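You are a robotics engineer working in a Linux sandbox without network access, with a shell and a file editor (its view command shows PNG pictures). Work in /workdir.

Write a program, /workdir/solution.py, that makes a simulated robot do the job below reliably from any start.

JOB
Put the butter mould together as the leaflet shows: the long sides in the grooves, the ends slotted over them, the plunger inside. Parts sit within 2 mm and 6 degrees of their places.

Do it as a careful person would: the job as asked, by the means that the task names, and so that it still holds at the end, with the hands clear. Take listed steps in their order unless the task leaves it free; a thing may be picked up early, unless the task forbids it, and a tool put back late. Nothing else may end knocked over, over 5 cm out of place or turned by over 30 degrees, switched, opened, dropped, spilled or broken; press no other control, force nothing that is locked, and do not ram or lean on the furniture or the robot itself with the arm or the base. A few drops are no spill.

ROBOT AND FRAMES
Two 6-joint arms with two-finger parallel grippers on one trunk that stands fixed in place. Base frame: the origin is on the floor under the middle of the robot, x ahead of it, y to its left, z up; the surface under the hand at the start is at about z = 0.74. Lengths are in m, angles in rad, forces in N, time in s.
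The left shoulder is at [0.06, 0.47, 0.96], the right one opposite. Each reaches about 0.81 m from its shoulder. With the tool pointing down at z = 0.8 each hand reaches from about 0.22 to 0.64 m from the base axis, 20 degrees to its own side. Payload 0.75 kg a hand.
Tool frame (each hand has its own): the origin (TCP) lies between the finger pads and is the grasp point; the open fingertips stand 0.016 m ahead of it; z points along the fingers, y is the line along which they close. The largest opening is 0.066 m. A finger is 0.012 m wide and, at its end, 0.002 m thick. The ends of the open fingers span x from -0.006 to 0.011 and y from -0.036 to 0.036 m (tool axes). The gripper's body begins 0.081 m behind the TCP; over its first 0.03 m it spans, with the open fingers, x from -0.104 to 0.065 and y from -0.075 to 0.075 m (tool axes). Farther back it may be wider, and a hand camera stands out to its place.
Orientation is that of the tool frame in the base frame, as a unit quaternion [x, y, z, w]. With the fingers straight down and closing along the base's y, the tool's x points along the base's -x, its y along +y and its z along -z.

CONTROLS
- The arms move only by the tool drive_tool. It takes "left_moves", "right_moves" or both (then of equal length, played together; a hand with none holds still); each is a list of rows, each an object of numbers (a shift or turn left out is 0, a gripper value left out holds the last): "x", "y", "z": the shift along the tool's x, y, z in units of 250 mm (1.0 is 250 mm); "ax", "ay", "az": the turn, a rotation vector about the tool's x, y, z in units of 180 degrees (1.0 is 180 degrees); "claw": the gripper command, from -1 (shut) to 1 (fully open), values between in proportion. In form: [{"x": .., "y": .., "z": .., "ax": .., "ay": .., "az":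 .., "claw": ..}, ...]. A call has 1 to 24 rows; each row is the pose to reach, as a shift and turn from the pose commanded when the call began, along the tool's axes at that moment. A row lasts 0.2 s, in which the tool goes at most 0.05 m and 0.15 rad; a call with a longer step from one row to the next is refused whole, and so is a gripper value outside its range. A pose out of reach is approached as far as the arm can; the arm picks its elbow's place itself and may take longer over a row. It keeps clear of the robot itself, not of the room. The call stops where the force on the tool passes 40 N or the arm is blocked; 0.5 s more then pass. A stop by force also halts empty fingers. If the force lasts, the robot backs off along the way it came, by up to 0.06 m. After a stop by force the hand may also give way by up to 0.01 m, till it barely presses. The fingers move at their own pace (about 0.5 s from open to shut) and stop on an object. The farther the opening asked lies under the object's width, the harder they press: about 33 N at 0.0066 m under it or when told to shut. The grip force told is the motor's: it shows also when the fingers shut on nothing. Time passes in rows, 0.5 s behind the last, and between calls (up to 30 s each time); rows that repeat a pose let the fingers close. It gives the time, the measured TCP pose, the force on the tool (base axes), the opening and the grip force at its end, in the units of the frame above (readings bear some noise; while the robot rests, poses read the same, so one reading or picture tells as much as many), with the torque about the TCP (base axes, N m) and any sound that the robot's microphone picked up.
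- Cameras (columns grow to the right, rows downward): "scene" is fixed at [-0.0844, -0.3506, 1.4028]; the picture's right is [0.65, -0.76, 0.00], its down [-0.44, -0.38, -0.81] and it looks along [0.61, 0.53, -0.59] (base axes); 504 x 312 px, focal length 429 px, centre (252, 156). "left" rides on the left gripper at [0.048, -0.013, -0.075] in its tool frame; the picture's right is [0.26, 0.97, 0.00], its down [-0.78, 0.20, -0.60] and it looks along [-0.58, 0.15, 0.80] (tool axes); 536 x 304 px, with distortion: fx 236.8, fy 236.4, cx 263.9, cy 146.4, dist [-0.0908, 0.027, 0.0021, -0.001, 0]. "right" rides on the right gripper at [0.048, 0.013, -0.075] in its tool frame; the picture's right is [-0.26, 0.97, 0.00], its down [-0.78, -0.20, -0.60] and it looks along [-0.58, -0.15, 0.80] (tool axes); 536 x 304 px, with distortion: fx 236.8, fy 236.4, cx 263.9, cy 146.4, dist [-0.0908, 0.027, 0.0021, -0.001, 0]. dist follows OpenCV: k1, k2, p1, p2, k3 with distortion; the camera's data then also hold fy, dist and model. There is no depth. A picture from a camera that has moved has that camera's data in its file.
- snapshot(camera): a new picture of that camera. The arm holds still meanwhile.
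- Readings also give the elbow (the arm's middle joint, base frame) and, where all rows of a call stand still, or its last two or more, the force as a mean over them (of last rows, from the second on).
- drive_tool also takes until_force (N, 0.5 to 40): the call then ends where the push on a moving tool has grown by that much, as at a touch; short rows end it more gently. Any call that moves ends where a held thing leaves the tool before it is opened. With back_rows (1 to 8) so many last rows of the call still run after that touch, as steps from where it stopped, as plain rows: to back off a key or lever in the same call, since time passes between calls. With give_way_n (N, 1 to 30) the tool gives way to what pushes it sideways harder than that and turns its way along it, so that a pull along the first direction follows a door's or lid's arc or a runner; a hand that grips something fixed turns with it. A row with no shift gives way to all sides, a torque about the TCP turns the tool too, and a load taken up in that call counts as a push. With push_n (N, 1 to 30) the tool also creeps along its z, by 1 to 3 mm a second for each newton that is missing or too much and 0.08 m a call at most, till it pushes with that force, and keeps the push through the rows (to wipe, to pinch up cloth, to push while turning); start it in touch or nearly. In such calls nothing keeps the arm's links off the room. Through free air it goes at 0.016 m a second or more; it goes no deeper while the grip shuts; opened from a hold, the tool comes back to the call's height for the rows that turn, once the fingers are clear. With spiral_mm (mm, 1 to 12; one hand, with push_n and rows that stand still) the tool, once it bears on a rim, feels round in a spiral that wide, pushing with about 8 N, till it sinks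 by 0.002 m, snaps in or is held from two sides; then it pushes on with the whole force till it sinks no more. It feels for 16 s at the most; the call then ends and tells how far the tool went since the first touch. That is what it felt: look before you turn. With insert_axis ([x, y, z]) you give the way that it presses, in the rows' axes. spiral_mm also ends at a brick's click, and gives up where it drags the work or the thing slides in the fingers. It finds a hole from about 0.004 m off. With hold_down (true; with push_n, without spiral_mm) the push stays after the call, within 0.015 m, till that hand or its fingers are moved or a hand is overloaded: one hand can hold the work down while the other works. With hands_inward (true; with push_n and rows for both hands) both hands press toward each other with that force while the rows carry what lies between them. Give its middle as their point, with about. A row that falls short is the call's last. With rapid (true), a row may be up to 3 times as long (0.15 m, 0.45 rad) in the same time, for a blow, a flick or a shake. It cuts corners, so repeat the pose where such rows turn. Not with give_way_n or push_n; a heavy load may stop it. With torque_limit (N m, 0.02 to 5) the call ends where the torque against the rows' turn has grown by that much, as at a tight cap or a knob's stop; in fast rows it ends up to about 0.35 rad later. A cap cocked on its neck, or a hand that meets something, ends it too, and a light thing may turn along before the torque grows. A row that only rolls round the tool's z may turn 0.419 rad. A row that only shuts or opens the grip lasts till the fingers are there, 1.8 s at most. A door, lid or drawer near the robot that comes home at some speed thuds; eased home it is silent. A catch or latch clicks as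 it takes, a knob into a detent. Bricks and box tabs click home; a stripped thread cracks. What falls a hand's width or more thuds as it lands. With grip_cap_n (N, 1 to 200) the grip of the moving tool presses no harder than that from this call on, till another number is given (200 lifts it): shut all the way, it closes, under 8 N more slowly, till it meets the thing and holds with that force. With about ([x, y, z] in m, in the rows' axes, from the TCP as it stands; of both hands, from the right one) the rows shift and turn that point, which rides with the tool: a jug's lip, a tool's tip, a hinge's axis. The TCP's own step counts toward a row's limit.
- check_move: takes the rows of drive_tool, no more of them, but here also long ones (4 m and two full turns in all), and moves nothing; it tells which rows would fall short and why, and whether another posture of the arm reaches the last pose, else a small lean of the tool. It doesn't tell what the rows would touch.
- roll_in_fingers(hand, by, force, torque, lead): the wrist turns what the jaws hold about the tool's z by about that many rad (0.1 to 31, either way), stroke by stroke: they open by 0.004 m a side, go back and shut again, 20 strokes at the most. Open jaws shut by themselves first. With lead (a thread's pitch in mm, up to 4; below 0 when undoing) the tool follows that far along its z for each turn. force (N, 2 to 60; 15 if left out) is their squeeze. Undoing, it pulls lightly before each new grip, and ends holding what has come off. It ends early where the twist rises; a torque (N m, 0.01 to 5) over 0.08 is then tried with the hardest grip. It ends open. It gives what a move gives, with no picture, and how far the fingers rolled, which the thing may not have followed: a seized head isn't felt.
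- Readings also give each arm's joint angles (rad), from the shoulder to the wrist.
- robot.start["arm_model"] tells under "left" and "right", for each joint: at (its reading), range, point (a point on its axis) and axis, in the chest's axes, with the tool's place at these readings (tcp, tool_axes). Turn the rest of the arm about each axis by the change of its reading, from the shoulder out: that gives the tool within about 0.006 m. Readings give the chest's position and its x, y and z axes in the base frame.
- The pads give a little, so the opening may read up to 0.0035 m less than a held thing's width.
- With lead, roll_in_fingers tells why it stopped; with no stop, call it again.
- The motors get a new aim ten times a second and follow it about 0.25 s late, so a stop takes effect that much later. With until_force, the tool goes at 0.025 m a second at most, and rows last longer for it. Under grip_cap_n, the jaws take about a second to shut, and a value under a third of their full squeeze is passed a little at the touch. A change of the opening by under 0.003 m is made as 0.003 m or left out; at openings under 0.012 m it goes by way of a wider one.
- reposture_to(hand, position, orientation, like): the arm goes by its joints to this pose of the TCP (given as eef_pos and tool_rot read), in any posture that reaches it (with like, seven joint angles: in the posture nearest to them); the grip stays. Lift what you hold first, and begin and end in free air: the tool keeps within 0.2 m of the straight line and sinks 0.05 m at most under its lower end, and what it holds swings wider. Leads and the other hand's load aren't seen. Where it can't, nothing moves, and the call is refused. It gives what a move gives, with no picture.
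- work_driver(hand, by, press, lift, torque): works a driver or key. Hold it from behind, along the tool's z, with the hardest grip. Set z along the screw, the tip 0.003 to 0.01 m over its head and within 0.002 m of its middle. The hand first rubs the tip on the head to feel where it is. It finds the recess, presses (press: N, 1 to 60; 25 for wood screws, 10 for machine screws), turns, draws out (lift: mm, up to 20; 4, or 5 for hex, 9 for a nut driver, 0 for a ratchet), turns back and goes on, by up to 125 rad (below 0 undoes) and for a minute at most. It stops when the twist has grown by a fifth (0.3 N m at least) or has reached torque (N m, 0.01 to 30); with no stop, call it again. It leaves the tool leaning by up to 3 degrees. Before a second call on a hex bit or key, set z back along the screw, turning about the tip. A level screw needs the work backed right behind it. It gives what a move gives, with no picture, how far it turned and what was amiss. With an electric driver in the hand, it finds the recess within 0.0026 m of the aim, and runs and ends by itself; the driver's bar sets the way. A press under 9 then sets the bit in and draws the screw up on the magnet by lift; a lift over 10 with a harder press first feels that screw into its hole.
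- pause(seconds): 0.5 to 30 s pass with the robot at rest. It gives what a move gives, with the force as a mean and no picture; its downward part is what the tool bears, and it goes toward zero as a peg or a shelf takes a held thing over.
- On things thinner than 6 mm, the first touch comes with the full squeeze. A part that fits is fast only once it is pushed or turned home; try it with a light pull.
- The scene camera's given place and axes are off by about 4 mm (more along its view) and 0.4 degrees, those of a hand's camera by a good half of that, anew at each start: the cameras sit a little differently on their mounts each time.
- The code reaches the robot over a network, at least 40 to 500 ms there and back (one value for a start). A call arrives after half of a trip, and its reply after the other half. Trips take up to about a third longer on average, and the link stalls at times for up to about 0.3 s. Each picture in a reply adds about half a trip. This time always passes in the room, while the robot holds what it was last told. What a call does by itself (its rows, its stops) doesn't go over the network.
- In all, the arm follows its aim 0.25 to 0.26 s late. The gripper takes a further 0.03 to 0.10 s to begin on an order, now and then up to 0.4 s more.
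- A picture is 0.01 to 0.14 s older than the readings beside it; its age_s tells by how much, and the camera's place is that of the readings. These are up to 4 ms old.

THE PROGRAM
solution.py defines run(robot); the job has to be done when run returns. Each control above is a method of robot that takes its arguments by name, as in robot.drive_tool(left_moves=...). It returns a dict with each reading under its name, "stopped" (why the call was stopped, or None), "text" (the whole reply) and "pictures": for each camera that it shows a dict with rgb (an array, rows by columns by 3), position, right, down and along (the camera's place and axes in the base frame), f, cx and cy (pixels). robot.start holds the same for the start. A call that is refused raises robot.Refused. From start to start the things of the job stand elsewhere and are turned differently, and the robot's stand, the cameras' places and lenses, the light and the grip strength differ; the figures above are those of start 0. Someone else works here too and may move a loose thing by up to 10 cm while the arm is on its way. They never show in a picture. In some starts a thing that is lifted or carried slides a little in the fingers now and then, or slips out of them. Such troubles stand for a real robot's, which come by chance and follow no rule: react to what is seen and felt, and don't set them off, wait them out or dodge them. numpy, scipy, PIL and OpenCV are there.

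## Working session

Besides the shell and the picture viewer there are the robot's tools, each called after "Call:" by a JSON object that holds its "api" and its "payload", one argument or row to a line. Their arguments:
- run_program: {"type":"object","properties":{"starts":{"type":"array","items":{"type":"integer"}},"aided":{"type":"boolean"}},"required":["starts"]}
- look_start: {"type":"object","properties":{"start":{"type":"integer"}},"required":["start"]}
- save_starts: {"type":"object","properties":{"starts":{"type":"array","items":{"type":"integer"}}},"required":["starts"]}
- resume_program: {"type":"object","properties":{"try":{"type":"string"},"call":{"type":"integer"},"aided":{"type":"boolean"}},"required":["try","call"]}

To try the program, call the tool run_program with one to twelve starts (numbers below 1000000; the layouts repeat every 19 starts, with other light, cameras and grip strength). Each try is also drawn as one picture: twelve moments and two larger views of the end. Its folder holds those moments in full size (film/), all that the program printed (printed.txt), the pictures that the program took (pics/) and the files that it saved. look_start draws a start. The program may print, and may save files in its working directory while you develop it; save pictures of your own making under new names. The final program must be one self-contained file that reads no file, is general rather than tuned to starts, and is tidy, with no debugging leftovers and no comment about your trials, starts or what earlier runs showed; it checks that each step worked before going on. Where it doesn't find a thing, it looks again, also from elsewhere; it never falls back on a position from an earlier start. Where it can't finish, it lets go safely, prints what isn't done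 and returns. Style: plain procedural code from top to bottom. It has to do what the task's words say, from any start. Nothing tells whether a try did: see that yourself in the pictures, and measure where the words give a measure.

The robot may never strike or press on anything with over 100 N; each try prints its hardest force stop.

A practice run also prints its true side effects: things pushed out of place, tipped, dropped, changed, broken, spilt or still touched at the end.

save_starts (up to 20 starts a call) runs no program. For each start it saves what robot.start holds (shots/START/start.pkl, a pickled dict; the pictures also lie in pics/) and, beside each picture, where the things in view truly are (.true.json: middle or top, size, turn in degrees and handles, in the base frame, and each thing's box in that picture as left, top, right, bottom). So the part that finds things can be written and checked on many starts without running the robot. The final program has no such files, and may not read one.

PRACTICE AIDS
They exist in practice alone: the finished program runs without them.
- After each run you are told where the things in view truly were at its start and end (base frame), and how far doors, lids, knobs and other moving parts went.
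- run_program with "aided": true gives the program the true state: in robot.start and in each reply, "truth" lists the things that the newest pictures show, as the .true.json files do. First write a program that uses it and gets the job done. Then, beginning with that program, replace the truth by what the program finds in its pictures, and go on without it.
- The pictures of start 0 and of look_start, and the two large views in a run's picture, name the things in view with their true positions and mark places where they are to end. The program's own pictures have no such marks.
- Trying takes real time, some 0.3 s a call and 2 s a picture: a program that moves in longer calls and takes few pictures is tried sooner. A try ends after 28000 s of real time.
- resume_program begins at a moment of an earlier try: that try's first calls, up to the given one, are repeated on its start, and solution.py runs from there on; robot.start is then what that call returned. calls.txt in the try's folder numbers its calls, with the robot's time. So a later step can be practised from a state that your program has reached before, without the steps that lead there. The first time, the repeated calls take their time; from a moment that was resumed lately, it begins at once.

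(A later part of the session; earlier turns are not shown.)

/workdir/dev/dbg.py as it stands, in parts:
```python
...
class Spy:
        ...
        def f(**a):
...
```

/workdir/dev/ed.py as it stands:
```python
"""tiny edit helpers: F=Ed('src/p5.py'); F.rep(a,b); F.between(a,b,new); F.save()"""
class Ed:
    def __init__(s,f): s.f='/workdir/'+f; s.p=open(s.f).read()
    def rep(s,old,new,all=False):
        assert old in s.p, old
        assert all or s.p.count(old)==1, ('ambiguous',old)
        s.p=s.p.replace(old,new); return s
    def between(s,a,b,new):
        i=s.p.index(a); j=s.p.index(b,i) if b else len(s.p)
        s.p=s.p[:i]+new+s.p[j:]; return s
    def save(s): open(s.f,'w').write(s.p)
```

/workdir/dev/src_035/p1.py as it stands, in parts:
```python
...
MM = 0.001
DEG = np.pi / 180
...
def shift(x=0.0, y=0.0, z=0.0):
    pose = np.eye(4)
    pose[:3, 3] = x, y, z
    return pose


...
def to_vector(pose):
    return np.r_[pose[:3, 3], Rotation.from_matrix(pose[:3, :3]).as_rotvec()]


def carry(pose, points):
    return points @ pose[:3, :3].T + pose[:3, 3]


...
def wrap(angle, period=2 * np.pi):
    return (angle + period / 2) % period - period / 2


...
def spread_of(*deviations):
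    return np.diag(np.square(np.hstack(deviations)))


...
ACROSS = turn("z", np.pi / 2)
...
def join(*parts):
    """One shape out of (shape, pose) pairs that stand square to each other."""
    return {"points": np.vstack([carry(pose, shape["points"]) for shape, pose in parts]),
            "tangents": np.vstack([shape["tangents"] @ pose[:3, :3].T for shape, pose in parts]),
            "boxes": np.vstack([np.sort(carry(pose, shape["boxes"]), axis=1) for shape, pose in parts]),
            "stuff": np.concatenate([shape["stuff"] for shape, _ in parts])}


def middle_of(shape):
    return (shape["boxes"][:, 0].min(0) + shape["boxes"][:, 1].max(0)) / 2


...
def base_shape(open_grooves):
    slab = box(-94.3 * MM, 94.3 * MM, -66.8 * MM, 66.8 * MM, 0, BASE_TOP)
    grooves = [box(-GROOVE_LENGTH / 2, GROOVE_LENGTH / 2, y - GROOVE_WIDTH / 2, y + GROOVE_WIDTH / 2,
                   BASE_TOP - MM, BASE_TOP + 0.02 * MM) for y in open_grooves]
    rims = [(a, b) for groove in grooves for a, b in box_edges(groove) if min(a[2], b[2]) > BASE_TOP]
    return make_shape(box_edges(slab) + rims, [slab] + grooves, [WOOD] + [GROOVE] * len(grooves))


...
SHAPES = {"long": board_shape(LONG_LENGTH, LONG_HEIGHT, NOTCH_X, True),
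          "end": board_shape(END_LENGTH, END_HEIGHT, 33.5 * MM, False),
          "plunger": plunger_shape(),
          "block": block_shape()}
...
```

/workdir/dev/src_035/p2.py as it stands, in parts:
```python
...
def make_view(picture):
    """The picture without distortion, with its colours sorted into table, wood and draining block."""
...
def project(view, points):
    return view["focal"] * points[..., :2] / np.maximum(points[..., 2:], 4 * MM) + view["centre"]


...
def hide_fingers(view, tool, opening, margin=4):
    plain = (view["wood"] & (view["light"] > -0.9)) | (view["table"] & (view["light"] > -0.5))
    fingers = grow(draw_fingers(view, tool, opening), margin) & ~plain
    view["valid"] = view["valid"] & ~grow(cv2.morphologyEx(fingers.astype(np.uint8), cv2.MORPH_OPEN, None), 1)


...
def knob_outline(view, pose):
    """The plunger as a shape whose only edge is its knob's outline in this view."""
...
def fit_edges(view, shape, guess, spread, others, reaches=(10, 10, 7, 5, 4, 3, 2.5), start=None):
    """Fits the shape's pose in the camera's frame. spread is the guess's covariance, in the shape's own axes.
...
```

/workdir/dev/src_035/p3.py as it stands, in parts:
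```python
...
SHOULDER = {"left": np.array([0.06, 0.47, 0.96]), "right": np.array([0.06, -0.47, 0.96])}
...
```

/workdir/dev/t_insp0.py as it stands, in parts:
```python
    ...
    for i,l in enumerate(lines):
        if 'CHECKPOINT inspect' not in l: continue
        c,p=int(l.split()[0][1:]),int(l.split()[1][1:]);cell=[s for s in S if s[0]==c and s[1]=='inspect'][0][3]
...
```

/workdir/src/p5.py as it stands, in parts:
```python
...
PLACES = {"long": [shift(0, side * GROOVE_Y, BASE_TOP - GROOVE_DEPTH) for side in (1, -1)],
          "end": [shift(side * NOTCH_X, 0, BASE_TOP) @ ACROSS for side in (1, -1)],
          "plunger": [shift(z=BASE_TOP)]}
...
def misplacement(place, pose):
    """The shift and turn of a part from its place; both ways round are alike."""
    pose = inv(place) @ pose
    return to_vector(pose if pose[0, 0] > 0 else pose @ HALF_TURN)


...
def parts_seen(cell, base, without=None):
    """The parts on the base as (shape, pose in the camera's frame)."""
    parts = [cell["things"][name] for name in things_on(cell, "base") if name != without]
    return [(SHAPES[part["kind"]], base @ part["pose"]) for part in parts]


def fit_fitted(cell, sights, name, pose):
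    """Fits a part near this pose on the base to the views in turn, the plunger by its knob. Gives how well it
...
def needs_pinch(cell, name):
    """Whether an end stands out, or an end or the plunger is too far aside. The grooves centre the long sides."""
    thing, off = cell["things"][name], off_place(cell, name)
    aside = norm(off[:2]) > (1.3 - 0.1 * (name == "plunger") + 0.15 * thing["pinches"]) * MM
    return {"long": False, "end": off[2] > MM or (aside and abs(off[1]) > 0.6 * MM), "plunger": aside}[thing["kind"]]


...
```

```bash
cd /workdir; cat > dev/t_bias.py <<'EOF'
"last inspection: per-view residual of the knob when it is put at its true place"
import sys,pickle,re,glob
exec(''.join(open('/workdir/src/p%d.py'%i).read() for i in (1,2,3)))
np.set_printoptions(linewidth=220,suppress=True,precision=2)
out=[]
for d in sorted(sum((glob.glob('/workdir/runs/%s_start*'%p) for p in sys.argv[1:]),[])):
    lines=[l for l in open(d+'/dbg.txt') if 'INSPECT plunger' in l and 'TRUE' in l]
    if not lines: continue
    l=lines[-1]; n=int(l.split()[1][1:]); e,t=[np.array([float(x) for x in m.split()])[:3] for m in re.findall(r'\[(.*?)\]',l)]
    L={x['n']:x for x in pickle.load(open(d+'/log.pkl','rb'))}
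    S=pickle.load(open(d+'/state.pkl','rb')); cell=[s for s in S if s[1]=='inspect'][-1][3]; B=cell['things']['base']['pose']
    u=np.r_[(SHOULDER['left']-B[:3,3])[:2],0]; u/=norm(u); ub=B[:3,:3].T@u
    row=[]
    for k in (n-1,n):
        F=L[k]['fits']; b=[f for f in F if abs(f['spread'][0,0]-MM**2)<1e-12 and abs(f['spread'][2,2]-(.1*MM)**2)<1e-14]
        if not b: continue
        base=b[0]['fit']['pose']; cam=inv(base)[:3,3]
        sw=wrap(np.arctan2(cam[1],cam[0])-np.arctan2(ub[1],ub[0]))/DEG
        row.append((sw,np.degrees(np.arctan2(cam[2]-.04,norm(cam[:2]))),norm(cam)))
    err=(e-t)[:2]; 
    print(d[-11:],'shoulder dir %.0f'%np.degrees(np.arctan2(u[1],u[0])),np.array(row).ravel(),'err u %.2f v %.2f z %.2f'%(err@ub[:2],ub[0]*err[1]-ub[1]*err[0],e[2]))
EOF
python dev/t_bias.py 030 031 035
```

```text
/030_start0 shoulder dir 143 [-28.06  63.75   0.25  61.83  63.92   0.25] err u -1.46 v -0.55 z 0.32
/030_start1 shoulder dir 147 [-29.66  64.17   0.25  58.7   63.64   0.25] err u -1.13 v -1.68 z 0.56
030_start10 shoulder dir 136 [-30.86  64.3    0.25  58.53  63.65   0.25] err u -0.70 v -0.34 z 0.03
030_start13 shoulder dir 138 [-28.85  65.14   0.25  61.6   65.21   0.25] err u 0.09 v 0.13 z 0.46
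030_start14 shoulder dir 148 [-29.92  64.19   0.25  58.96  64.29   0.25] err u -0.87 v -0.17 z 0.33
030_start15 shoulder dir 133 [-28.41  63.05   0.25  60.86  63.72   0.25] err u -0.73 v 0.30 z 0.05
030_start16 shoulder dir 148 [-31.38  63.65   0.25  59.34  63.28   0.25] err u 0.40 v -0.42 z 0.29
030_start17 shoulder dir 149 [-29.66  64.51   0.25  59.53  63.9    0.25] err u -0.54 v 0.71 z 0.29
/030_start2 shoulder dir 149 [-30.17  64.71   0.25  58.66  64.37   0.25] err u -1.32 v -0.09 z 0.24
/030_start5 shoulder dir 147 [-30.22  63.65   0.25  59.3   63.69   0.25] err u -1.55 v -0.56 z 0.18
/030_start6 shoulder dir 150 [-29.41  63.43   0.25  60.5   63.25   0.25] err u -0.02 v 0.33 z 0.24
/030_start9 shoulder dir 144 [-30.24  63.96   0.24  59.75  64.21   0.24] err u -1.05 v -0.05 z 0.03
031_start22 shoulder dir 138 [-70.87  63.52   0.25 100.48  64.03   0.25] err u 0.29 v 0.29 z 0.46
031_start23 shoulder dir 142 [-70.48  63.57   0.25 100.17  64.39   0.25] err u -0.59 v -0.15 z 0.75
031_start25 shoulder dir 149 [-68.18  63.58   0.25 100.18  63.55   0.25] err u -0.27 v 0.59 z 0.59
031_start26 shoulder dir 135 [-70.95  62.77   0.25  99.63  63.85   0.25] err u -1.09 v -0.01 z 0.57
031_start27 shoulder dir 141 [-69.65  64.1    0.24  98.89  65.11   0.24] err u -0.24 v -0.69 z 0.13
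031_start29 shoulder dir 137 [-70.96  63.39   0.25  98.71  63.35   0.25] err u -1.04 v -0.77 z 0.59
031_start30 shoulder dir 143 [-72.21  63.6    0.25  98.86  64.18   0.25] err u -0.26 v -1.11 z 0.18
031_start31 shoulder dir 146 [-70.09  64.85   0.25 100.8   64.71   0.25] err u -0.30 v -0.28 z 0.38
031_start34 shoulder dir 133 [-71.48  63.04   0.25  99.62  63.76   0.25] err u -0.26 v -0.39 z 0.10
031_start36 shoulder dir 149 [-68.64  63.81   0.25  99.67  64.46   0.25] err u -0.59 v -0.16 z 0.26
031_start37 shoulder dir 144 [-70.33  64.06   0.25  98.81  63.89   0.25] err u -0.47 v -0.45 z 0.45
035_start38 shoulder dir 143 [-71.98  63.94   0.25  98.01  63.87   0.25] err u -0.68 v -0.90 z 0.42
035_start39 shoulder dir 143 [-69.48  64.9    0.25 100.93  64.49   0.25] err u -0.22 v -0.29 z 0.39
035_start40 shoulder dir 145 [-70.24  64.14   0.25  99.53  63.81   0.25] err u -0.27 v -0.75 z 0.84
035_start43 shoulder dir 146 [-68.25  64.43   0.25 101.47  64.4    0.25] err u -0.54 v -0.48 z 0.44
035_start45 shoulder dir 136 [-71.24  63.12   0.25 100.1   64.07   0.25] err u -0.76 v -0.80 z 0.53
035_start46 shoulder dir 139 [-71.25  63.32   0.25  99.41  63.23   0.24] err u -0.12 v -1.10 z 0.17
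035_start47 shoulder dir 144 [-70.7   64.51   0.25  99.72  64.11   0.25] err u -0.55 v 0.57 z 0.63
035_start48 shoulder dir 137 [-70.15  63.89   0.25  99.22  63.15   0.25] err u -0.73 v 0.23 z 0.73
035_start49 shoulder dir 142 [-68.88  64.2    0.24  99.91  64.36   0.24] err u 0.10 v -0.82 z 0.42
035_start51 shoulder dir 138 [-70.79  63.2    0.25 100.55  63.63   0.25] err u -0.87 v -0.63 z 0.26
035_start52 shoulder dir 147 [-69.94  64.82   0.25 101.04  64.99   0.25] err u 0.07 v -0.47 z 0.59
035_start54 shoulder dir 148 [-69.49  64.25   0.25  98.94  64.46   0.25] err u -0.73 v -0.53 z 0.28
```

```bash
cd /workdir; cat > dev/t_fin2.py <<'EOF'
"inspection error in world axes, and the last inspection's offsets"
import sys,pickle,re,glob
exec(''.join(open('/workdir/src/p%d.py'%i).read() for i in (1,2,3)))
np.set_printoptions(linewidth=220,suppress=True,precision=2)
R={};LAST={}
for d in sorted(sum((glob.glob('/workdir/runs/%s_start*'%p) for p in sys.argv[1:]),[])):
    S=pickle.load(open(d+'/state.pkl','rb'));B=None;r={};last={}
    for l in open(d+'/dbg.txt'):
        if 'CHECKPOINT inspect' in l: B=[s for s in S if s[0]==int(l.split()[0][1:]) and s[1]=='inspect'][0][3]['things']['base']['pose']
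        if 'INSPECT' in l and 'TRUE' in l:
            k=l.split()[3];e,t=[np.array([float(x) for x in m.split()])[:3] for m in re.findall(r'\[(.*?)\]',l)]
            F=B@(ACROSS if k=='end' else np.eye(4));w=F[:3,:3]@(e-t)
            r.setdefault(k,[]).append(w); last[' '.join(l.split()[3:5]).replace(' [','').split('[')[0][:7]]=(k,F[:3,:3]@e,F[:3,:3]@t)
    for k,v in r.items(): R.setdefault(k,[]).append(np.mean(v,0))
    LAST[d[-11:]]=last
bias={k:np.mean(v,0) for k,v in R.items()}
for k,v in R.items(): print(k,'world bias',np.mean(v,0),'sd',np.std(v,0))
for d,last in LAST.items(): print(d,' | '.join('%s %.1f/%.1f/%.1f'%(k[0],norm(e[:2]),norm((e-bias[k])[:2]),norm(t[:2])) for k,e,t in last.values()))
EOF
python dev/t_fin2.py 031 035
```

```text
long world bias [ 0.26 -0.08  0.1 ] sd [0.25 0.37 0.1 ]
end world bias [ 0.31 -0.03  0.23] sd [0.33 0.42 0.24]
plunger world bias [0.53 0.01 0.46] sd [0.38 0.41 0.19]
031_start22 l 0.5/0.5/0.6 | l 1.3/1.4/1.0 | e 0.9/1.2/0.9 | e 0.7/0.9/0.2 | p 0.4/0.9/0.0
031_start23 l 0.3/0.6/1.0 | l 0.7/0.9/1.3 | e 0.3/0.4/1.0 | e 0.8/1.0/1.4 | p 0.5/1.0/1.0
031_start25 l 0.5/0.6/0.7 | l 0.6/0.8/0.7 | e 0.9/1.2/0.6 | e 0.7/1.0/1.3 | p 0.6/0.9/0.0
031_start26 l 0.6/0.8/1.6 | l 0.4/0.6/0.8 | e 0.9/0.8/1.2 | e 0.8/0.9/0.9 | p 1.2/1.4/2.2
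031_start27 l 0.3/0.6/0.5 | l 1.0/1.2/1.6 | e 0.8/1.1/0.6 | e 0.8/0.9/1.5 | p 0.6/1.0/1.0
031_start29 l 0.3/0.6/1.0 | l 0.6/0.9/1.1 | e 0.3/0.6/1.6 | e 0.4/0.7/1.4 | p 0.8/1.3/2.0
031_start30 l 0.4/0.3/0.8 | l 0.4/0.6/0.6 | e 0.3/0.2/1.6 | e 1.3/1.0/0.6 | p 0.9/0.5/1.0
031_start31 l 0.5/0.7/1.1 | l 0.4/0.4/0.4 | e 0.3/0.3/0.6 | e 0.7/1.0/1.6 | p 1.2/1.5/1.4
031_start32 l 0.8/0.9/0.9 | l 0.6/0.8/1.3
031_start34 l 0.4/0.4/0.5 | l 0.5/0.5/0.5 | e 0.9/1.0/1.1 | e 0.6/0.8/1.1 | p 1.1/1.1/1.0
031_start36 l 0.3/0.6/0.6 | l 0.3/0.5/0.5 | e 0.3/0.5/0.4 | e 0.2/0.3/1.1 | p 0.4/0.9/1.0
031_start37 l 0.7/0.5/1.0 | l 0.3/0.1/1.0 | e 0.9/0.8/1.0 | e 0.1/0.4/0.4 | p 0.4/0.9/1.0
035_start38 l 0.8/0.8/1.1 | l 0.8/0.8/1.4 | e 0.5/0.8/0.6 | e 0.9/1.2/1.6 | p 1.1/1.6/2.2
035_start39 l 0.3/0.5/0.4 | l 0.5/0.8/0.6 | e 1.0/1.3/0.1 | e 0.8/1.1/0.9 | p 1.1/1.5/1.4
035_start40 l 0.8/0.6/0.4 | l 0.6/0.3/0.5 | e 0.7/0.5/0.4 | e 0.6/0.5/0.4 | p 0.5/0.9/0.9
035_start43 l 0.6/0.6/0.2 | l 0.7/0.8/0.8 | e 0.6/0.9/1.2 | e 0.9/1.0/0.9 | p 0.3/0.9/1.0
035_start45 l 0.4/0.6/1.1 | l 0.3/0.3/1.1 | e 0.7/0.5/1.3 | e 0.4/0.5/1.1 | p 1.0/1.1/1.4
035_start46 l 0.5/0.8/0.5 | l 0.8/1.1/1.7 | e 0.7/1.0/1.0 | e 1.0/1.2/1.7 | p 0.8/0.4/1.0
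035_start47 l 0.8/0.5/0.9 | l 0.7/0.7/0.6 | e 0.9/0.9/0.8 | e 1.2/1.1/0.6 | p 0.8/0.9/0.0
035_start48 l 0.7/0.7/0.7 | l 0.6/0.8/0.7 | e 0.6/0.9/0.6 | e 0.7/1.1/1.4 | p 0.9/1.3/1.0
035_start49 l 0.3/0.6/1.5 | l 1.0/1.2/0.6 | e 0.9/1.1/0.8 | e 0.9/1.0/1.4 | p 0.5/0.3/1.0
035_start51 l 0.5/0.3/0.5 | l 0.7/0.4/0.9 | e 0.4/0.2/0.3 | e 0.0/0.3/1.1 | p 0.9/1.0/1.4
035_start52 l 0.1/0.3/0.3 | l 0.4/0.3/0.3 | e 0.9/0.8/0.5 | e 0.3/0.6/1.0 | p 0.7/0.7/1.1
035_start54 l 0.5/0.8/0.6 | l 0.9/1.2/0.5 | e 0.5/0.8/0.8 | e 0.9/1.1/1.5 | p 0.1/0.6/1.0
```

```bash
cd /workdir; cat > dev/t_bias2.py <<'EOF'
"collect the last inspection's views"
import sys,pickle,re,glob
exec(''.join(open('/workdir/src/p%d.py'%i).read() for i in (1,2,3)))
out=[]
for d in sorted(sum((glob.glob('/workdir/runs/%s_start*'%p) for p in sys.argv[1:]),[])):
    lines=[l for l in open(d+'/dbg.txt') if 'INSPECT plunger' in l and 'TRUE' in l]
    if not lines: continue
    l=lines[-1]; n=int(l.split()[1][1:]); e,t=[np.array([float(x) for x in m.split()])[:3] for m in re.findall(r'\[(.*?)\]',l)]
    L={x['n']:x for x in pickle.load(open(d+'/log.pkl','rb'))}
    S=pickle.load(open(d+'/state.pkl','rb')); cell=[s for s in S if s[1]=='inspect'][-1][3]
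    V=[]
    for k in (n-1,n):
        F=L[k]['fits']; b=[f for f in F if abs(f['spread'][0,0]-MM**2)<1e-12 and abs(f['spread'][2,2]-(.1*MM)**2)<1e-14]
        V.append(dict(picture=L[k]['picture'],fingers=L[k]['fingers'],guess=b[0]['guess'],fit=b[0]['fit']['pose']))
    out.append(dict(d=d[-11:],cell=cell,V=V,e=e,t=t))
pickle.dump(out,open('/workdir/dev/insp.pkl','wb'))
EOF
python dev/t_bias2.py 031 035
cat > dev/t_bias3.py <<'EOF'
import sys,pickle
def say(*a): pass
exec(''.join(open('/workdir/src/p%d.py'%i).read() for i in (1,2,3,4,5)))
np.set_printoptions(linewidth=220,suppress=True,precision=2)
D=pickle.load(open('/workdir/dev/insp.pkl','rb'))
for r in D:
    for v in r['V']: v['view']=make_view(v['picture']); hide_fingers(v['view'],*v['fingers'])
def trial(label,basefit):
    E=[];T=[]
    for r in D:
        cell=r['cell'];B=cell['things']['base']['pose']
        sights=[(v['view'],basefit(cell,v)) for v in r['V']]
        T.append(np.mean([B[:3,:3]@to_vector(inv(v['fit'])@s[1])[3:] for v,s in zip(r['V'],sights)],0)/DEG)
        score,pose=fit_fitted(cell,sights,'plunger',PLACES['plunger'][0])
        m=shift(*middle_of(SHAPES['plunger']));off=misplacement(PLACES['plunger'][0]@m,pose@m)[:3]/MM
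        E.append(B[:3,:3]@(off-r['t']))
    print(label,'bias',np.mean(E,0),'sd',np.std(E,0),'tilt change',np.mean(T,0),np.std(T,0))
if __name__=='__main__':
    trial('as is',lambda c,v:v['fit'])
    sp=spread_of(MM,MM,MM,DEG,DEG,DEG)
    trial('free tilt',lambda c,v:fit_edges(v['view'],base_shape([]),v['guess'],sp,parts_seen(c,v['guess']),(4,4,3,2.5))['pose'])
    trial('whole',lambda c,v:v['guess'])
EOF
python dev/t_bias3.py
```

```text
as is bias [0.59 0.03 0.44] sd [0.39 0.44 0.2 ] tilt change [ 0.  0. -0.] [0. 0. 0.]
free tilt bias [0.58 0.1  0.92] sd [0.47 0.53 0.33] tilt change [ 0.13  0.09 -0.04] [0.12 0.2  0.05]
whole bias [0.67 0.08 0.32] sd [0.39 0.45 0.19] tilt change [-0.   -0.    0.01] [0.   0.   0.06]
```

```bash
cd /workdir; cat > dev/t_bias4.py <<'EOF'
exec(open('/workdir/dev/t_bias3.py').read().split("if __name__")[0])
tiles=[]
for r in [D[i] for i in (3,11)]:
    row=[]
    cell=r['cell']; sights=[(v['view'],v['fit']) for v in r['V']]
    score,pose=fit_fitted(cell,sights,'plunger',PLACES['plunger'][0])
    for v in r['V']:
        view=v['view']; img=(np.clip(view['linear'],0,None)**(1/2.2)*np.array([112,126,98])).clip(0,255).astype(np.uint8)
        c=project(view,carry(v['fit'],np.array([0,0,.04]))).astype(int); s=3; x0,y0=c[0]-130,max(c[1]-105,0)
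        im=cv2.resize(img[y0:y0+210,x0:x0+260],None,fx=s,fy=s,interpolation=cv2.INTER_CUBIC).copy()
        for shape,P,col in ((base_shape([]),v['fit'],(255,0,0)),(knob_outline(view,v['fit']@pose),v['fit']@pose,(0,0,255))):
            for p in project(view,carry(P,shape['points']))[::2]: cv2.circle(im,tuple(np.round((p-[x0,y0]+.5)*s-.5).astype(int).tolist()),0,col,-1)
        B=cell['things']['base']['pose']; a=project(view,carry(v['fit']@inv(B),B[:3,3]+np.array([[0,0,0],[.03,0,0]])))
        cv2.arrowedLine(im,(50,50),tuple((50+(a[1]-a[0])*1.5).astype(int).tolist()),(255,255,0),2)
        row.append(im)
    tiles.append(np.hstack(row))
cv2.imwrite('/workdir/dev/z1.png',np.vstack(tiles)[...,::-1])
EOF
python dev/t_bias4.py
```

```text
(no output)
```

View /workdir/dev/z1.png

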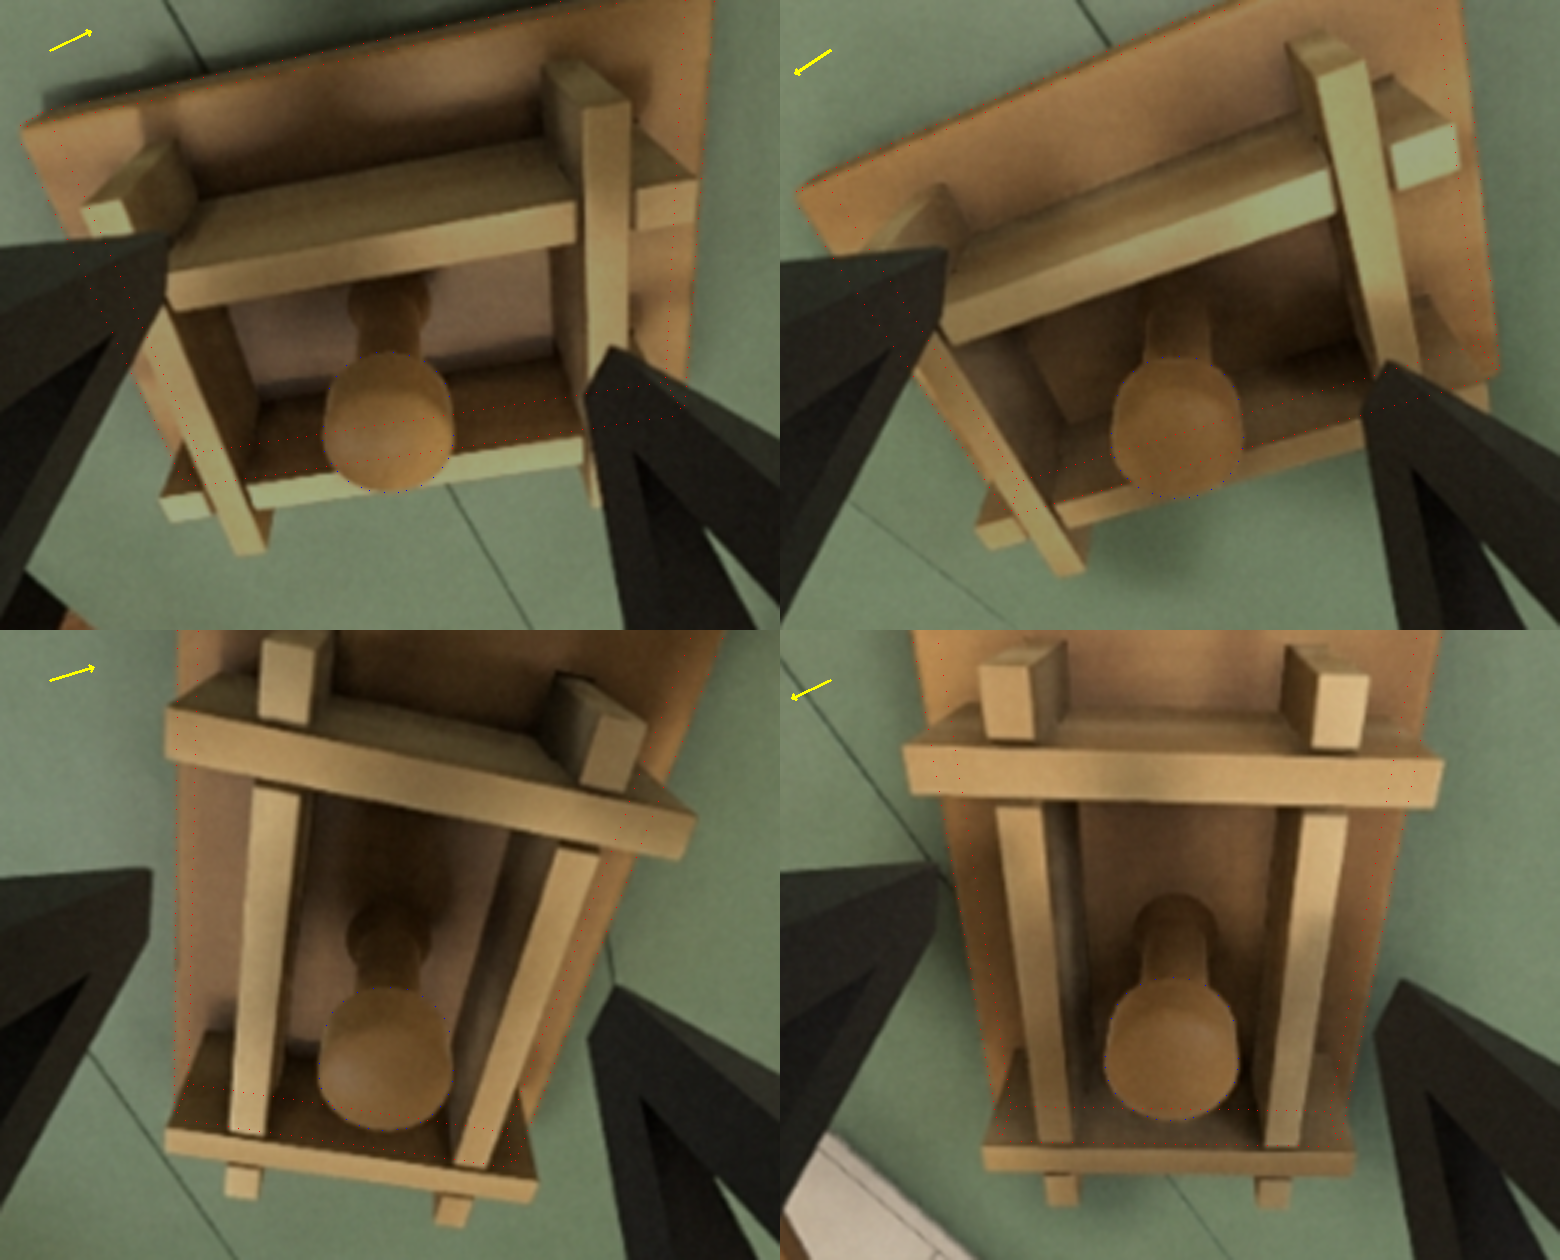

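```bash
cd /workdir; for d in runs/03[015]_start* runs/02[5-9]_start*; do if grep -q "true up" $d/dbg.txt; then echo $d; grep -E "true up|INSPECT (plunger|end)" $d/dbg.txt | awk '/true up/{print; n=$6; if($6!="plunger") n=$6" "$7; f=1; next} f&&index($0,"INSPECT "n){print; f=0}' | cut -c1-150; fi; done
```

```text
runs/030_start1
c201 p66 NOTE true up end 2 [ 0.1  -1.32  0.  ]
c219 p73 INSPECT end 2 [-0.29 -1.21 -0.44  0.34  0.18 -0.19] top -0.3 TRUE [-0.3 -1.6  0.7] tilt 1
runs/030_start16
c311 p99 NOTE true up plunger [2.04 0.19 0.  ]
c325 p104 INSPECT plunger [-0.36 -0.27  0.29 -0.   -0.    0.  ] top 0.3 TRUE [-0.6 -0.8  0. ] tilt 0
runs/030_start17
c298 p94 NOTE true up plunger [-1.77  0.52 -0.  ]
c310 p98 INSPECT plunger [-1.15 -0.46  0.29  0.   -0.02 -0.  ] top 0.3 TRUE [-0.9  0.4  0. ] tilt 0
runs/030_start5
c301 p97 NOTE true up plunger [ 1.23 -0.52  0.  ]
c319 p104 INSPECT plunger [ 1.44 -0.21  0.25  0.    0.03  0.  ] top 0.3 TRUE [1.6 1.6 0. ] tilt 0
c319 p104 NOTE true up plunger [ 1.44 -0.21 -0.  ]
c341 p113 INSPECT plunger [-0.18 -0.65  0.18  0.01 -0.01  0.  ] top 0.2 TRUE [-0.3  1.   0. ] tilt 0
runs/031_start23
c186 p62 NOTE true up end 2 [-0.09 -1.75  0.  ]
c202 p67 INSPECT end 2 [ 0.2  -0.91 -0.74  0.16 -0.15  0.5 ] top -0.6 TRUE [ 1.  -0.  -0.3] tilt 0
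c328 p104 NOTE true up plunger [1.08 0.82 0.  ]
c345 p110 INSPECT plunger [-1.31  1.31  0.94 -0.01 -0.03 -0.  ] top 0.9 TRUE [-2.  1.  0.] tilt 0
c345 p110 NOTE true up plunger [-1.31  1.31 -0.  ]
c363 p116 INSPECT plunger [-0.45 -0.26  0.75  0.   -0.   -0.  ] top 0.8 TRUE [-1.  0.  0.] tilt 0
runs/031_start34
c324 p98 NOTE true up plunger [1.8  0.28 0.  ]
c339 p103 INSPECT plunger [ 0.74 -0.04  0.56  0.    0.02  0.  ] top 0.6 TRUE [0.9 0.4 0. ] tilt 0
c339 p103 NOTE true up end 1 [ 0.27 -1.37  0.  ]
c354 p108 INSPECT end 1 [ 0.44 -0.4   0.01 -0.09 -0.11  0.46] top 0.1 TRUE [ 0.7 -0.8 -0.3] tilt 0
runs/031_start37
c183 p57 NOTE true up end 2 [ 0.21 -1.3   0.  ]
c207 p66 INSPECT end 2 [ 0.23 -0.62  0.09 -0.79  0.46 -0.14] top 0.5 TRUE [-0.2 -1.   0.7] tilt 1
c320 p97 NOTE true up plunger [1.48 0.87 0.  ]
c340 p104 INSPECT plunger [-0.31 -0.22  0.45 -0.   -0.01 -0.  ] top 0.5 TRUE [-0.6 -0.8  0. ] tilt 0
runs/035_start38
c345 p111 NOTE true up plunger [-0.08 -1.26 -0.  ]
c365 p118 INSPECT plunger [-0.73 -1.18  0.57  0.01 -0.02 -0.  ] top 0.6 TRUE [-0.9 -0.5  0. ] tilt 0
c365 p118 NOTE true up plunger [-0.73 -1.18  0.  ]
c379 p122 INSPECT plunger [-1.01  0.49  0.42 -0.   -0.02 -0.  ] top 0.4 TRUE [-1.8  1.3  0. ] tilt 0
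runs/035_start39
c151 p46 NOTE true up end 2 [-0.77 -1.42  0.  ]
c167 p51 INSPECT end 2 [-0.68 -1.02  0.02 -0.64  0.34  0.01] top 0.4 TRUE [-0.7 -0.8  0.7] tilt 1
c239 p70 NOTE true up end 2 [-0.76 -1.24 -0.  ]
c263 p79 INSPECT end 2 [-0.84  0.26 -0.28 -0.19  0.4  -0.1 ] top 0.1 TRUE [-0.3  1.4 -0.3] tilt 0
runs/035_start40
c310 p94 NOTE true up plunger [0.52 1.15 0.  ]
c337 p105 INSPECT plunger [-0.49  0.23  0.84 -0.   -0.01 -0.  ] top 0.8 TRUE [-0.8 -0.5  0. ] tilt 0
runs/035_start45
c270 p85 NOTE true up plunger [ 0.85  0.9  -0.  ]
c285 p90 INSPECT plunger [-0.54  0.91  0.77 -0.01 -0.01 -0.  ] top 0.8 TRUE [-1.2  0.7  0. ] tilt 0
c285 p90 NOTE true up end 2 [ 0.59 -1.28  0.  ]
c301 p95 INSPECT end 2 [ 0.47 -0.58  0.06  0.35 -0.07  0.55] top 0.1 TRUE [ 1.2  0.4 -0.3] tilt 0
runs/035_start47
c229 p71 NOTE true up end 1 [-1.05  1.32  0.  ]
c244 p76 INSPECT end 1 [-1.12  0.71  0.39  0.99 -0.05 -0.17] top 0.4 TRUE [-1.1  1.   0.7] tilt 0
c265 p82 NOTE true up end 1 [-1.15  1.26  0.  ]
c282 p88 INSPECT end 1 [ 0.12  0.38  0.32  0.48 -0.12 -0.23] top 0.4 TRUE [ 0.8 -0.  -0.3] tilt 0
c326 p101 NOTE true up plunger [-0.47 -1.51  0.  ]
c342 p106 INSPECT plunger [-0.57 -0.55  0.63  0.   -0.02  0.  ] top 0.6 TRUE [-0.  0.  0.] tilt 0
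runs/035_start48
c316 p98 NOTE true up plunger [-1.5  -0.78  0.  ]
c331 p103 INSPECT plunger [-0.85 -0.16  0.73  0.   -0.02  0.  ] top 0.7 TRUE [-0.8  0.6  0. ] tilt 0
runs/035_start52
c157 p48 NOTE true up end 2 [-0.18 -1.42  0.  ]
c175 p54 INSPECT end 2 [-0.65  0.21  0.26  0.01  0.36  0.02] top 0.6 TRUE [-1.1  0.3 -0.3] tilt 0
runs/028_start3
c369 p115 NOTE true up end 2 [ 0.45 -0.74  0.  ]
c383 p120 INSPECT end 2 [ 0.27  0.16  0.1  -0.02  0.01  0.04] [54.8 0.3 22.0 | 0.00 0.00 90.00]
c383 p120 NOTE true up end 2 [0.27 0.16 0.  ]
c403 p128 INSPECT end 2 [ 0.8   0.26  0.14 -0.06  0.02  0.13] [54.7 0.8 22.0 | 0.00 0.00 90.00]
c403 p128 NOTE true up end 1 [ 0.42 -0.2   0.  ]
c415 p132 INSPECT end 1 [ 0.64  0.02  0.21  0.02 -0.01  0.38] [-55.0 0.6 22.0 | 0.00 0.00 90.00]
c415 p132 NOTE true up end 1 [0.64 0.02 0.  ]
c431 p138 INSPECT end 1 [ 0.31 -0.02  0.15  0.07  0.01  0.14] [-55.0 0.3 22.0 | 0.00 0.00 90.00]
runs/028_start4
c437 p151 NOTE true up end 2 [ 0.51 -1.37  0.  ]
c459 p160 INSPECT end 2 [ 0.44 -0.66  0.02  0.07 -0.02 -0.01] [55.7 0.4 22.0 | 0.00 0.00 90.00]
runs/028_start6
c266 p82 NOTE true up end 1 [-1.88  0.22  0.  ]
c290 p92 INSPECT end 1 [-1.91 -0.64  0.79 -0.08 -0.34 -0.27] [-54.4 -1.9 22.0 | 0.00 0.00 90.00]
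c290 p92 NOTE true up end 2 [-0.54  0.01  0.  ]
c302 p96 INSPECT end 2 [-0.49  0.03  0.25  0.07 -0.    0.59] [55.0 -0.5 22.0 | 0.00 0.00 90.00]
c302 p96 NOTE true up end 2 [-0.49  0.03  0.  ]
c316 p101 INSPECT end 2 [-0.59  0.46  0.25  0.07  0.    0.71] [54.5 -0.6 22.0 | 0.00 0.00 90.00]
c316 p101 NOTE true up end 1 [-1.68 -0.03  0.  ]
c328 p105 INSPECT end 1 [-1.42 -0.16  0.7  -0.09 -0.31 -0.01] [-54.8 -1.4 22.0 | 0.00 0.00 90.00]
runs/028_start7
c285 p89 NOTE true up end 1 [-0.79  0.29  0.  ]
c299 p94 INSPECT end 1 [-0.77  0.24  0.38 -0.   -0.03  0.04] [-55.2 -0.8 22.0 | 0.00 0.00 90.00]
c299 p94 NOTE true up end 1 [-0.77  0.24  0.  ]
c317 p101 INSPECT end 1 [-0.75  0.16  0.37  0.02 -0.04 -0.02] [-55.2 -0.7 22.0 | 0.00 0.00 90.00]
c317 p101 NOTE true up end 1 [-0.75  0.16  0.  ]
c335 p108 INSPECT end 1 [-0.73 -0.12  0.27  0.01 -0.04 -0.06] [-54.9 -0.7 22.0 | 0.00 0.00 90.00]
c335 p108 NOTE true up end 1 [-0.73 -0.12  0.  ]
c353 p115 INSPECT end 1 [-0.79 -0.13  0.3  -0.01 -0.06 -0.04] [-54.9 -0.8 22.0 | 0.00 0.00 90.00]
runs/028_start8
c356 p113 NOTE true up end 1 [0.69 0.74 0.  ]
c372 p119 INSPECT end 1 [ 0.43  0.06  0.07 -0.02  0.05  0.01] [-55.1 0.4 22.0 | 0.00 0.00 90.00]
c372 p119 NOTE true up end 2 [ 0.69 -0.44  0.  ]
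c392 p127 INSPECT end 2 [ 0.15 -0.3   0.   -0.02  0.03  0.17] [55.3 0.2 22.0 | 0.00 0.00 90.00]
c392 p127 NOTE true up end 2 [ 0.15 -0.3   0.  ]
c404 p131 INSPECT end 2 [ 0.22 -0.28 -0.01 -0.02  0.01  0.22] [55.3 0.2 22.0 | 0.00 0.00 90.00]
c404 p131 NOTE true up end 2 [ 0.22 -0.28  0.  ]
c418 p136 INSPECT end 2 [ 0.49 -0.31 -0.04 -0.03  0.03  0.23] [55.3 0.5 22.0 | 0.00 0.00 90.00]
c418 p136 NOTE true up end 2 [ 0.49 -0.31  0.  ]
c430 p140 INSPECT end 2 [ 0.45 -0.32 -0.03 -0.03  0.03  0.21] [55.3 0.5 22.0 | 0.00 0.00 90.00]
c430 p140 NOTE true up end 2 [ 0.45 -0.32  0.  ]
c444 p145 INSPECT end 2 [ 0.49  0.03  0.2  -0.03  0.01  0.39] [55.0 0.5 22.0 | 0.00 0.00 90.00]
c444 p145 NOTE true up end 1 [0.59 0.36 0.  ]
c464 p153 INSPECT end 1 [ 0.51  0.35  0.39  0.    0.01 -0.26] [-55.4 0.5 22.0 | 0.00 0.00 90.00]
c464 p153 NOTE true up end 1 [0.51 0.35 0.  ]
c476 p157 INSPECT end 1 [ 0.41  0.35  0.37  0.    0.   -0.06] [-55.4 0.4 22.0 | 0.00 0.00 90.00]
c476 p157 NOTE true up end 1 [0.41 0.35 0.  ]
c488 p161 INSPECT end 1 [ 0.77  0.38  0.32  0.05  0.   -0.08] [-55.4 0.8 22.0 | 0.00 0.00 90.00]
c488 p161 NOTE true up end 1 [0.77 0.38 0.  ]
c516 p169 INSPECT end 1 [ 0.85  0.42  0.35  0.07  0.   -0.07] [-55.4 0.9 22.0 | 0.00 0.00 90.00]
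c516 p169 NOTE true up end 1 [0.85 0.42 0.  ]
c542 p180 INSPECT end 1 [-0.12  0.23  0.27  0.01  0.02 -0.05] [-55.2 -0.1 22.0 | 0.00 0.00 90.00]
c542 p180 NOTE true up end 1 [-0.12  0.23  0.  ]
c556 p185 INSPECT end 1 [-0.27  0.24  0.3   0.02 -0.   -0.  ] [-55.2 -0.3 22.0 | 0.00 0.00 90.00]
c556 p185 NOTE true up end 1 [-0.27  0.24  0.  ]
c570 p190 INSPECT end 1 [-0.27  0.17  0.28  0.02 -0.    0.03] [-55.2 -0.3 22.0 | 0.00 0.00 90.00]
c570 p190 NOTE true up end 1 [-0.27  0.17  0.  ]
c586 p196 INSPECT end 1 [-0.54  0.2   0.31  0.04  0.    0.04] [-55.2 -0.5 22.0 | 0.00 0.00 90.00]
c586 p196 NOTE true up end 1 [-0.54  0.2   0.  ]
c600 p201 INSPECT end 1 [-0.33  0.16  0.27  0.03  0.01  0.06] [-55.2 -0.3 22.0 | 0.00 0.00 90.00]
c600 p201 NOTE true up end 1 [-0.33  0.16  0.  ]
c622 p210 INSPECT end 1 [ 0.    0.29  0.31  0.03 -0.    0.05] [-55.3 0.0 22.0 | 0.00 0.00 90.00]
c622 p210 NOTE true up end 1 [0.   0.29 0.  ]
c634 p214 INSPECT end 1 [ 0.39  0.39  0.38  0.04 -0.01  0.06] [-55.4 0.4 22.0 | 0.00 0.00 90.00]
c634 p214 NOTE true up end 1 [0.39 0.39 0.  ]
c648 p219 INSPECT end 1 [ 0.66  0.42  0.43  0.03 -0.01  0.11] [-55.4 0.7 22.0 | 0.00 0.00 90.00]
c648 p219 NOTE true up end 1 [0.66 0.42 0.  ]
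c662 p224 INSPECT end 1 [ 0.67  0.47  0.34  0.05 -0.    0.  ] [-55.5 0.7 22.0 | 0.00 0.00 90.00]
c662 p224 NOTE true up end 1 [0.67 0.47 0.  ]
c682 p232 INSPECT end 1 [0.05 0.31 0.36 0.02 0.   0.03] [-55.3 0.1 22.0 | 0.00 0.00 90.00]
c682 p232 NOTE true up end 1 [0.05 0.31 0.  ]
c694 p236 INSPECT end 1 [-0.12  0.34  0.34  0.04  0.01 -0.05] [-55.3 -0.1 22.0 | 0.00 0.00 90.00]
c694 p236 NOTE true up end 1 [-0.12  0.34  0.  ]
c714 p244 INSPECT end 1 [-0.11  0.27  0.33  0.02  0.01 -0.01] [-55.3 -0.1 22.0 | 0.00 0.00 90.00]
c714 p244 NOTE true up end 1 [-0.11  0.27  0.  ]
c730 p250 INSPECT end 1 [ 0.31  0.35  0.38  0.04 -0.01  0.01] [-55.4 0.3 22.0 | 0.00 0.00 90.00]
c730 p250 NOTE true up end 1 [0.31 0.35 0.  ]
c758 p258 INSPECT end 1 [-0.14  0.27  0.35  0.02  0.    0.12] [-55.3 -0.1 22.0 | 0.00 0.00 90.00]
c758 p258 NOTE true up end 1 [-0.14  0.27  0.  ]
c780 p267 INSPECT end 1 [-0.14  0.23  0.28  0.02 -0.    0.2 ] [-55.2 -0.1 22.0 | 0.00 0.00 90.00]
c780 p267 NOTE true up end 1 [-0.14  0.23  0.  ]
c794 p272 INSPECT end 1 [-0.58  0.12  0.22  0.02  0.01  0.2 ] [-55.1 -0.6 22.0 | 0.00 0.00 90.00]
c794 p272 NOTE true up end 2 [ 0.27 -0.15  0.  ]
c814 p280 INSPECT end 2 [ 0.23 -0.1   0.04 -0.01 -0.01  0.31] [55.1 0.2 22.0 | 0.00 0.00 90.00]
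c814 p280 NOTE true up end 1 [-0.65  0.25  0.  ]
c828 p285 INSPECT end 1 [-0.72  0.28  0.22  0.08 -0.01  0.21] [-55.3 -0.7 22.0 | 0.00 0.00 90.00]
c828 p285 NOTE true up end 2 [ 0.21 -0.3   0.  ]
c844 p291 INSPECT end 2 [-0.87 -0.12  0.02  0.03 -0.01  0.48] [55.1 -0.9 22.0 | 0.00 0.00 90.00]
c844 p291 NOTE true up end 1 [-0.69  0.33  0.  ]
c864 p299 INSPECT end 1 [-0.48  0.34  0.33  0.04 -0.01  0.12] [-55.3 -0.5 22.0 | 0.00 0.00 90.00]
c864 p299 NOTE true up end 1 [-0.48  0.34  0.  ]
c888 p309 INSPECT end 1 [-0.52  0.27  0.29  0.06 -0.01  0.08] [-55.3 -0.5 22.0 | 0.00 0.00 90.00]
c888 p309 NOTE true up end 1 [-0.52  0.27  0.  ]
c910 p318 INSPECT end 1 [-0.01  0.25  0.36  0.01 -0.01  0.02] [-55.3 -0.0 22.0 | 0.00 0.00 90.00]
```

```bash
cd /workdir; cat > /tmp/e3.py <<'EOF'
exec(open('/workdir/dev/ed.py').read())
e=Ed('src/p5.py')
e.rep('''    aside = norm(off[:2]) > (1.3 - 0.1 * (name == "plunger") + 0.15 * thing["pinches"]) * MM
''','''    aside = norm(off[:2]) > ((0.95 if name == "plunger" else 1.3) + 0.1 * thing["pinches"]) * MM
''')
e.save()
EOF
python /tmp/e3.py; dev/build.sh; cp -r src dev/src_038; grep -n -B12 -A12 "isn't as it was" runs/035_start48/dbg.txt | cut -c1-190 | head -70; cat dev/sum.py
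```

```text
1999 solution.py
144-c160 p50 VIEW long 1 rise 0 0.92 [-0.56 -0.26 -0.04 -0.1   0.14  0.22]
145-c160 p50 INSPECT long 1 [-0.56 -0.26 -0.04 -0.1   0.14  0.22] top 0.1 TRUE [-0.2  0.7  0. ] tilt 0
146-c160 p50 VIEW long 2 rise 0 0.93 [-0.62 -0.7   0.39  0.27  0.11  0.16]
147-c160 p50 INSPECT long 2 [-0.62 -0.7   0.39  0.27  0.11  0.16] top 0.5 TRUE [-0.7 -0.1  0. ] tilt 0
148-c160 p50 VIEW end 1 rise 0 0.98 [-0.17  0.37  0.32  0.09 -0.46  0.13]
149-c160 p50 INSPECT end 1 [-0.17  0.37  0.32  0.09 -0.46  0.13] top 0.8 TRUE [-0.  -0.5 -0.3] tilt 0
150-c160 p50 CHECKPOINT fetch end 2
151-c160 p50 CHECKPOINT take end 2
152-c164 p51 sight right end rack FAILED fits 5 m0.49 s74 z0.7 moved [0.0 -0.0 0.0 | -0.00 -0.00 -0.00]
153-c166 p52 sight right end rack FAILED fits 5 m0.42 s42 z0.1 moved [0.0 -0.0 0.0 | -0.00 -0.00 -0.00]
154-c168 p53 sight right end rack FAILED fits 5 m0.49 s41 z1.0 moved [0.0 -0.0 0.0 | -0.00 -0.00 -0.00]
155-c170 p54 sight right end rack FAILED fits 5 m0.47 s71 z0.6 moved [0.0 -0.0 0.0 | -0.00 -0.00 -0.00]
156:c170 p54 TROUBLE the end rack isn't as it was
157-c170 p54 CHECKPOINT recover
158-c182 p55 sight left base ok fits 1 m0.93 s211 z1.1 moved [0.0 -0.0 -0.0 | -0.00 0.00 0.03]
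159-c182 p55 CHECKPOINT inspect
160-c184 p56 sight left base ok fits 1 m0.99 s212 z0.9 moved [-0.1 -0.1 -0.0 | -0.00 -0.00 0.02]
161-c187 p57 sight left base ok fits 1 m0.98 s224 z1.2 moved [-0.1 -0.3 -0.0 | -0.00 0.00 0.03]
162-c187 p57 VIEW long 1 rise 0 0.94 [-0.67 -0.21 -0.1  -0.02  0.08  0.27]
163-c187 p57 INSPECT long 1 [-0.67 -0.21 -0.1  -0.02  0.08  0.27] top 0.0 TRUE [-0.2  0.7  0. ] tilt 0
164-c187 p57 VIEW long 2 rise 0 0.90 [-0.67 -0.57  0.19  0.27  0.02  0.18]
165-c187 p57 INSPECT long 2 [-0.67 -0.57  0.19  0.27  0.02  0.18] top 0.2 TRUE [-0.7 -0.1  0. ] tilt 0
166-c187 p57 VIEW end 1 rise 0 0.96 [-0.16  0.22  0.16  0.19 -0.49  0.11]
167-c187 p57 INSPECT end 1 [-0.16  0.22  0.16  0.19 -0.49  0.11] top 0.6 TRUE [-0.  -0.5 -0.3] tilt 0
168-c187 p57 VIEW end 2 rise 0 0.04 [ 1.79 -0.15  0.94  0.08  0.35  0.23]
"sum.py runprefix : one block per try"
import sys,glob,re
for d in sorted(glob.glob('/workdir/runs/%s_start*'%sys.argv[1]),key=lambda d:int(d.split('start')[1])):
    L=open(d+'/dbg.txt').read().splitlines();out=[];last={}
    for l in L:
        w=l.split()
        if w[2]=='SEAT': out.append(w[3][0]+w[-1])
        if w[2] in('TROUBLE','STOP','NOTE'): out.append('<%s %s>'%(w[0],' '.join(w[3:])[:70]))
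        if 'SLID' in l: out.append('s%s'%w[1])
        if w[2]=='INSPECT': m=re.findall(r'\[(.*?)\]',l); v=[float(x) for x in m[0].split()]; last[' '.join(l.split('INSPECT')[1].split('[')[0].split())]=v
    err=[l for l in open(d+'/printed.txt').read().splitlines() if 'Error' in l]
    print(d.split('/')[-1],L[-1].split()[0],' '.join(out),'|',' '.join('%s(%.1f,%.1f)'%(k[0],v[0],v[1]) for k,v in last.items()),err[-1:] or '')
```

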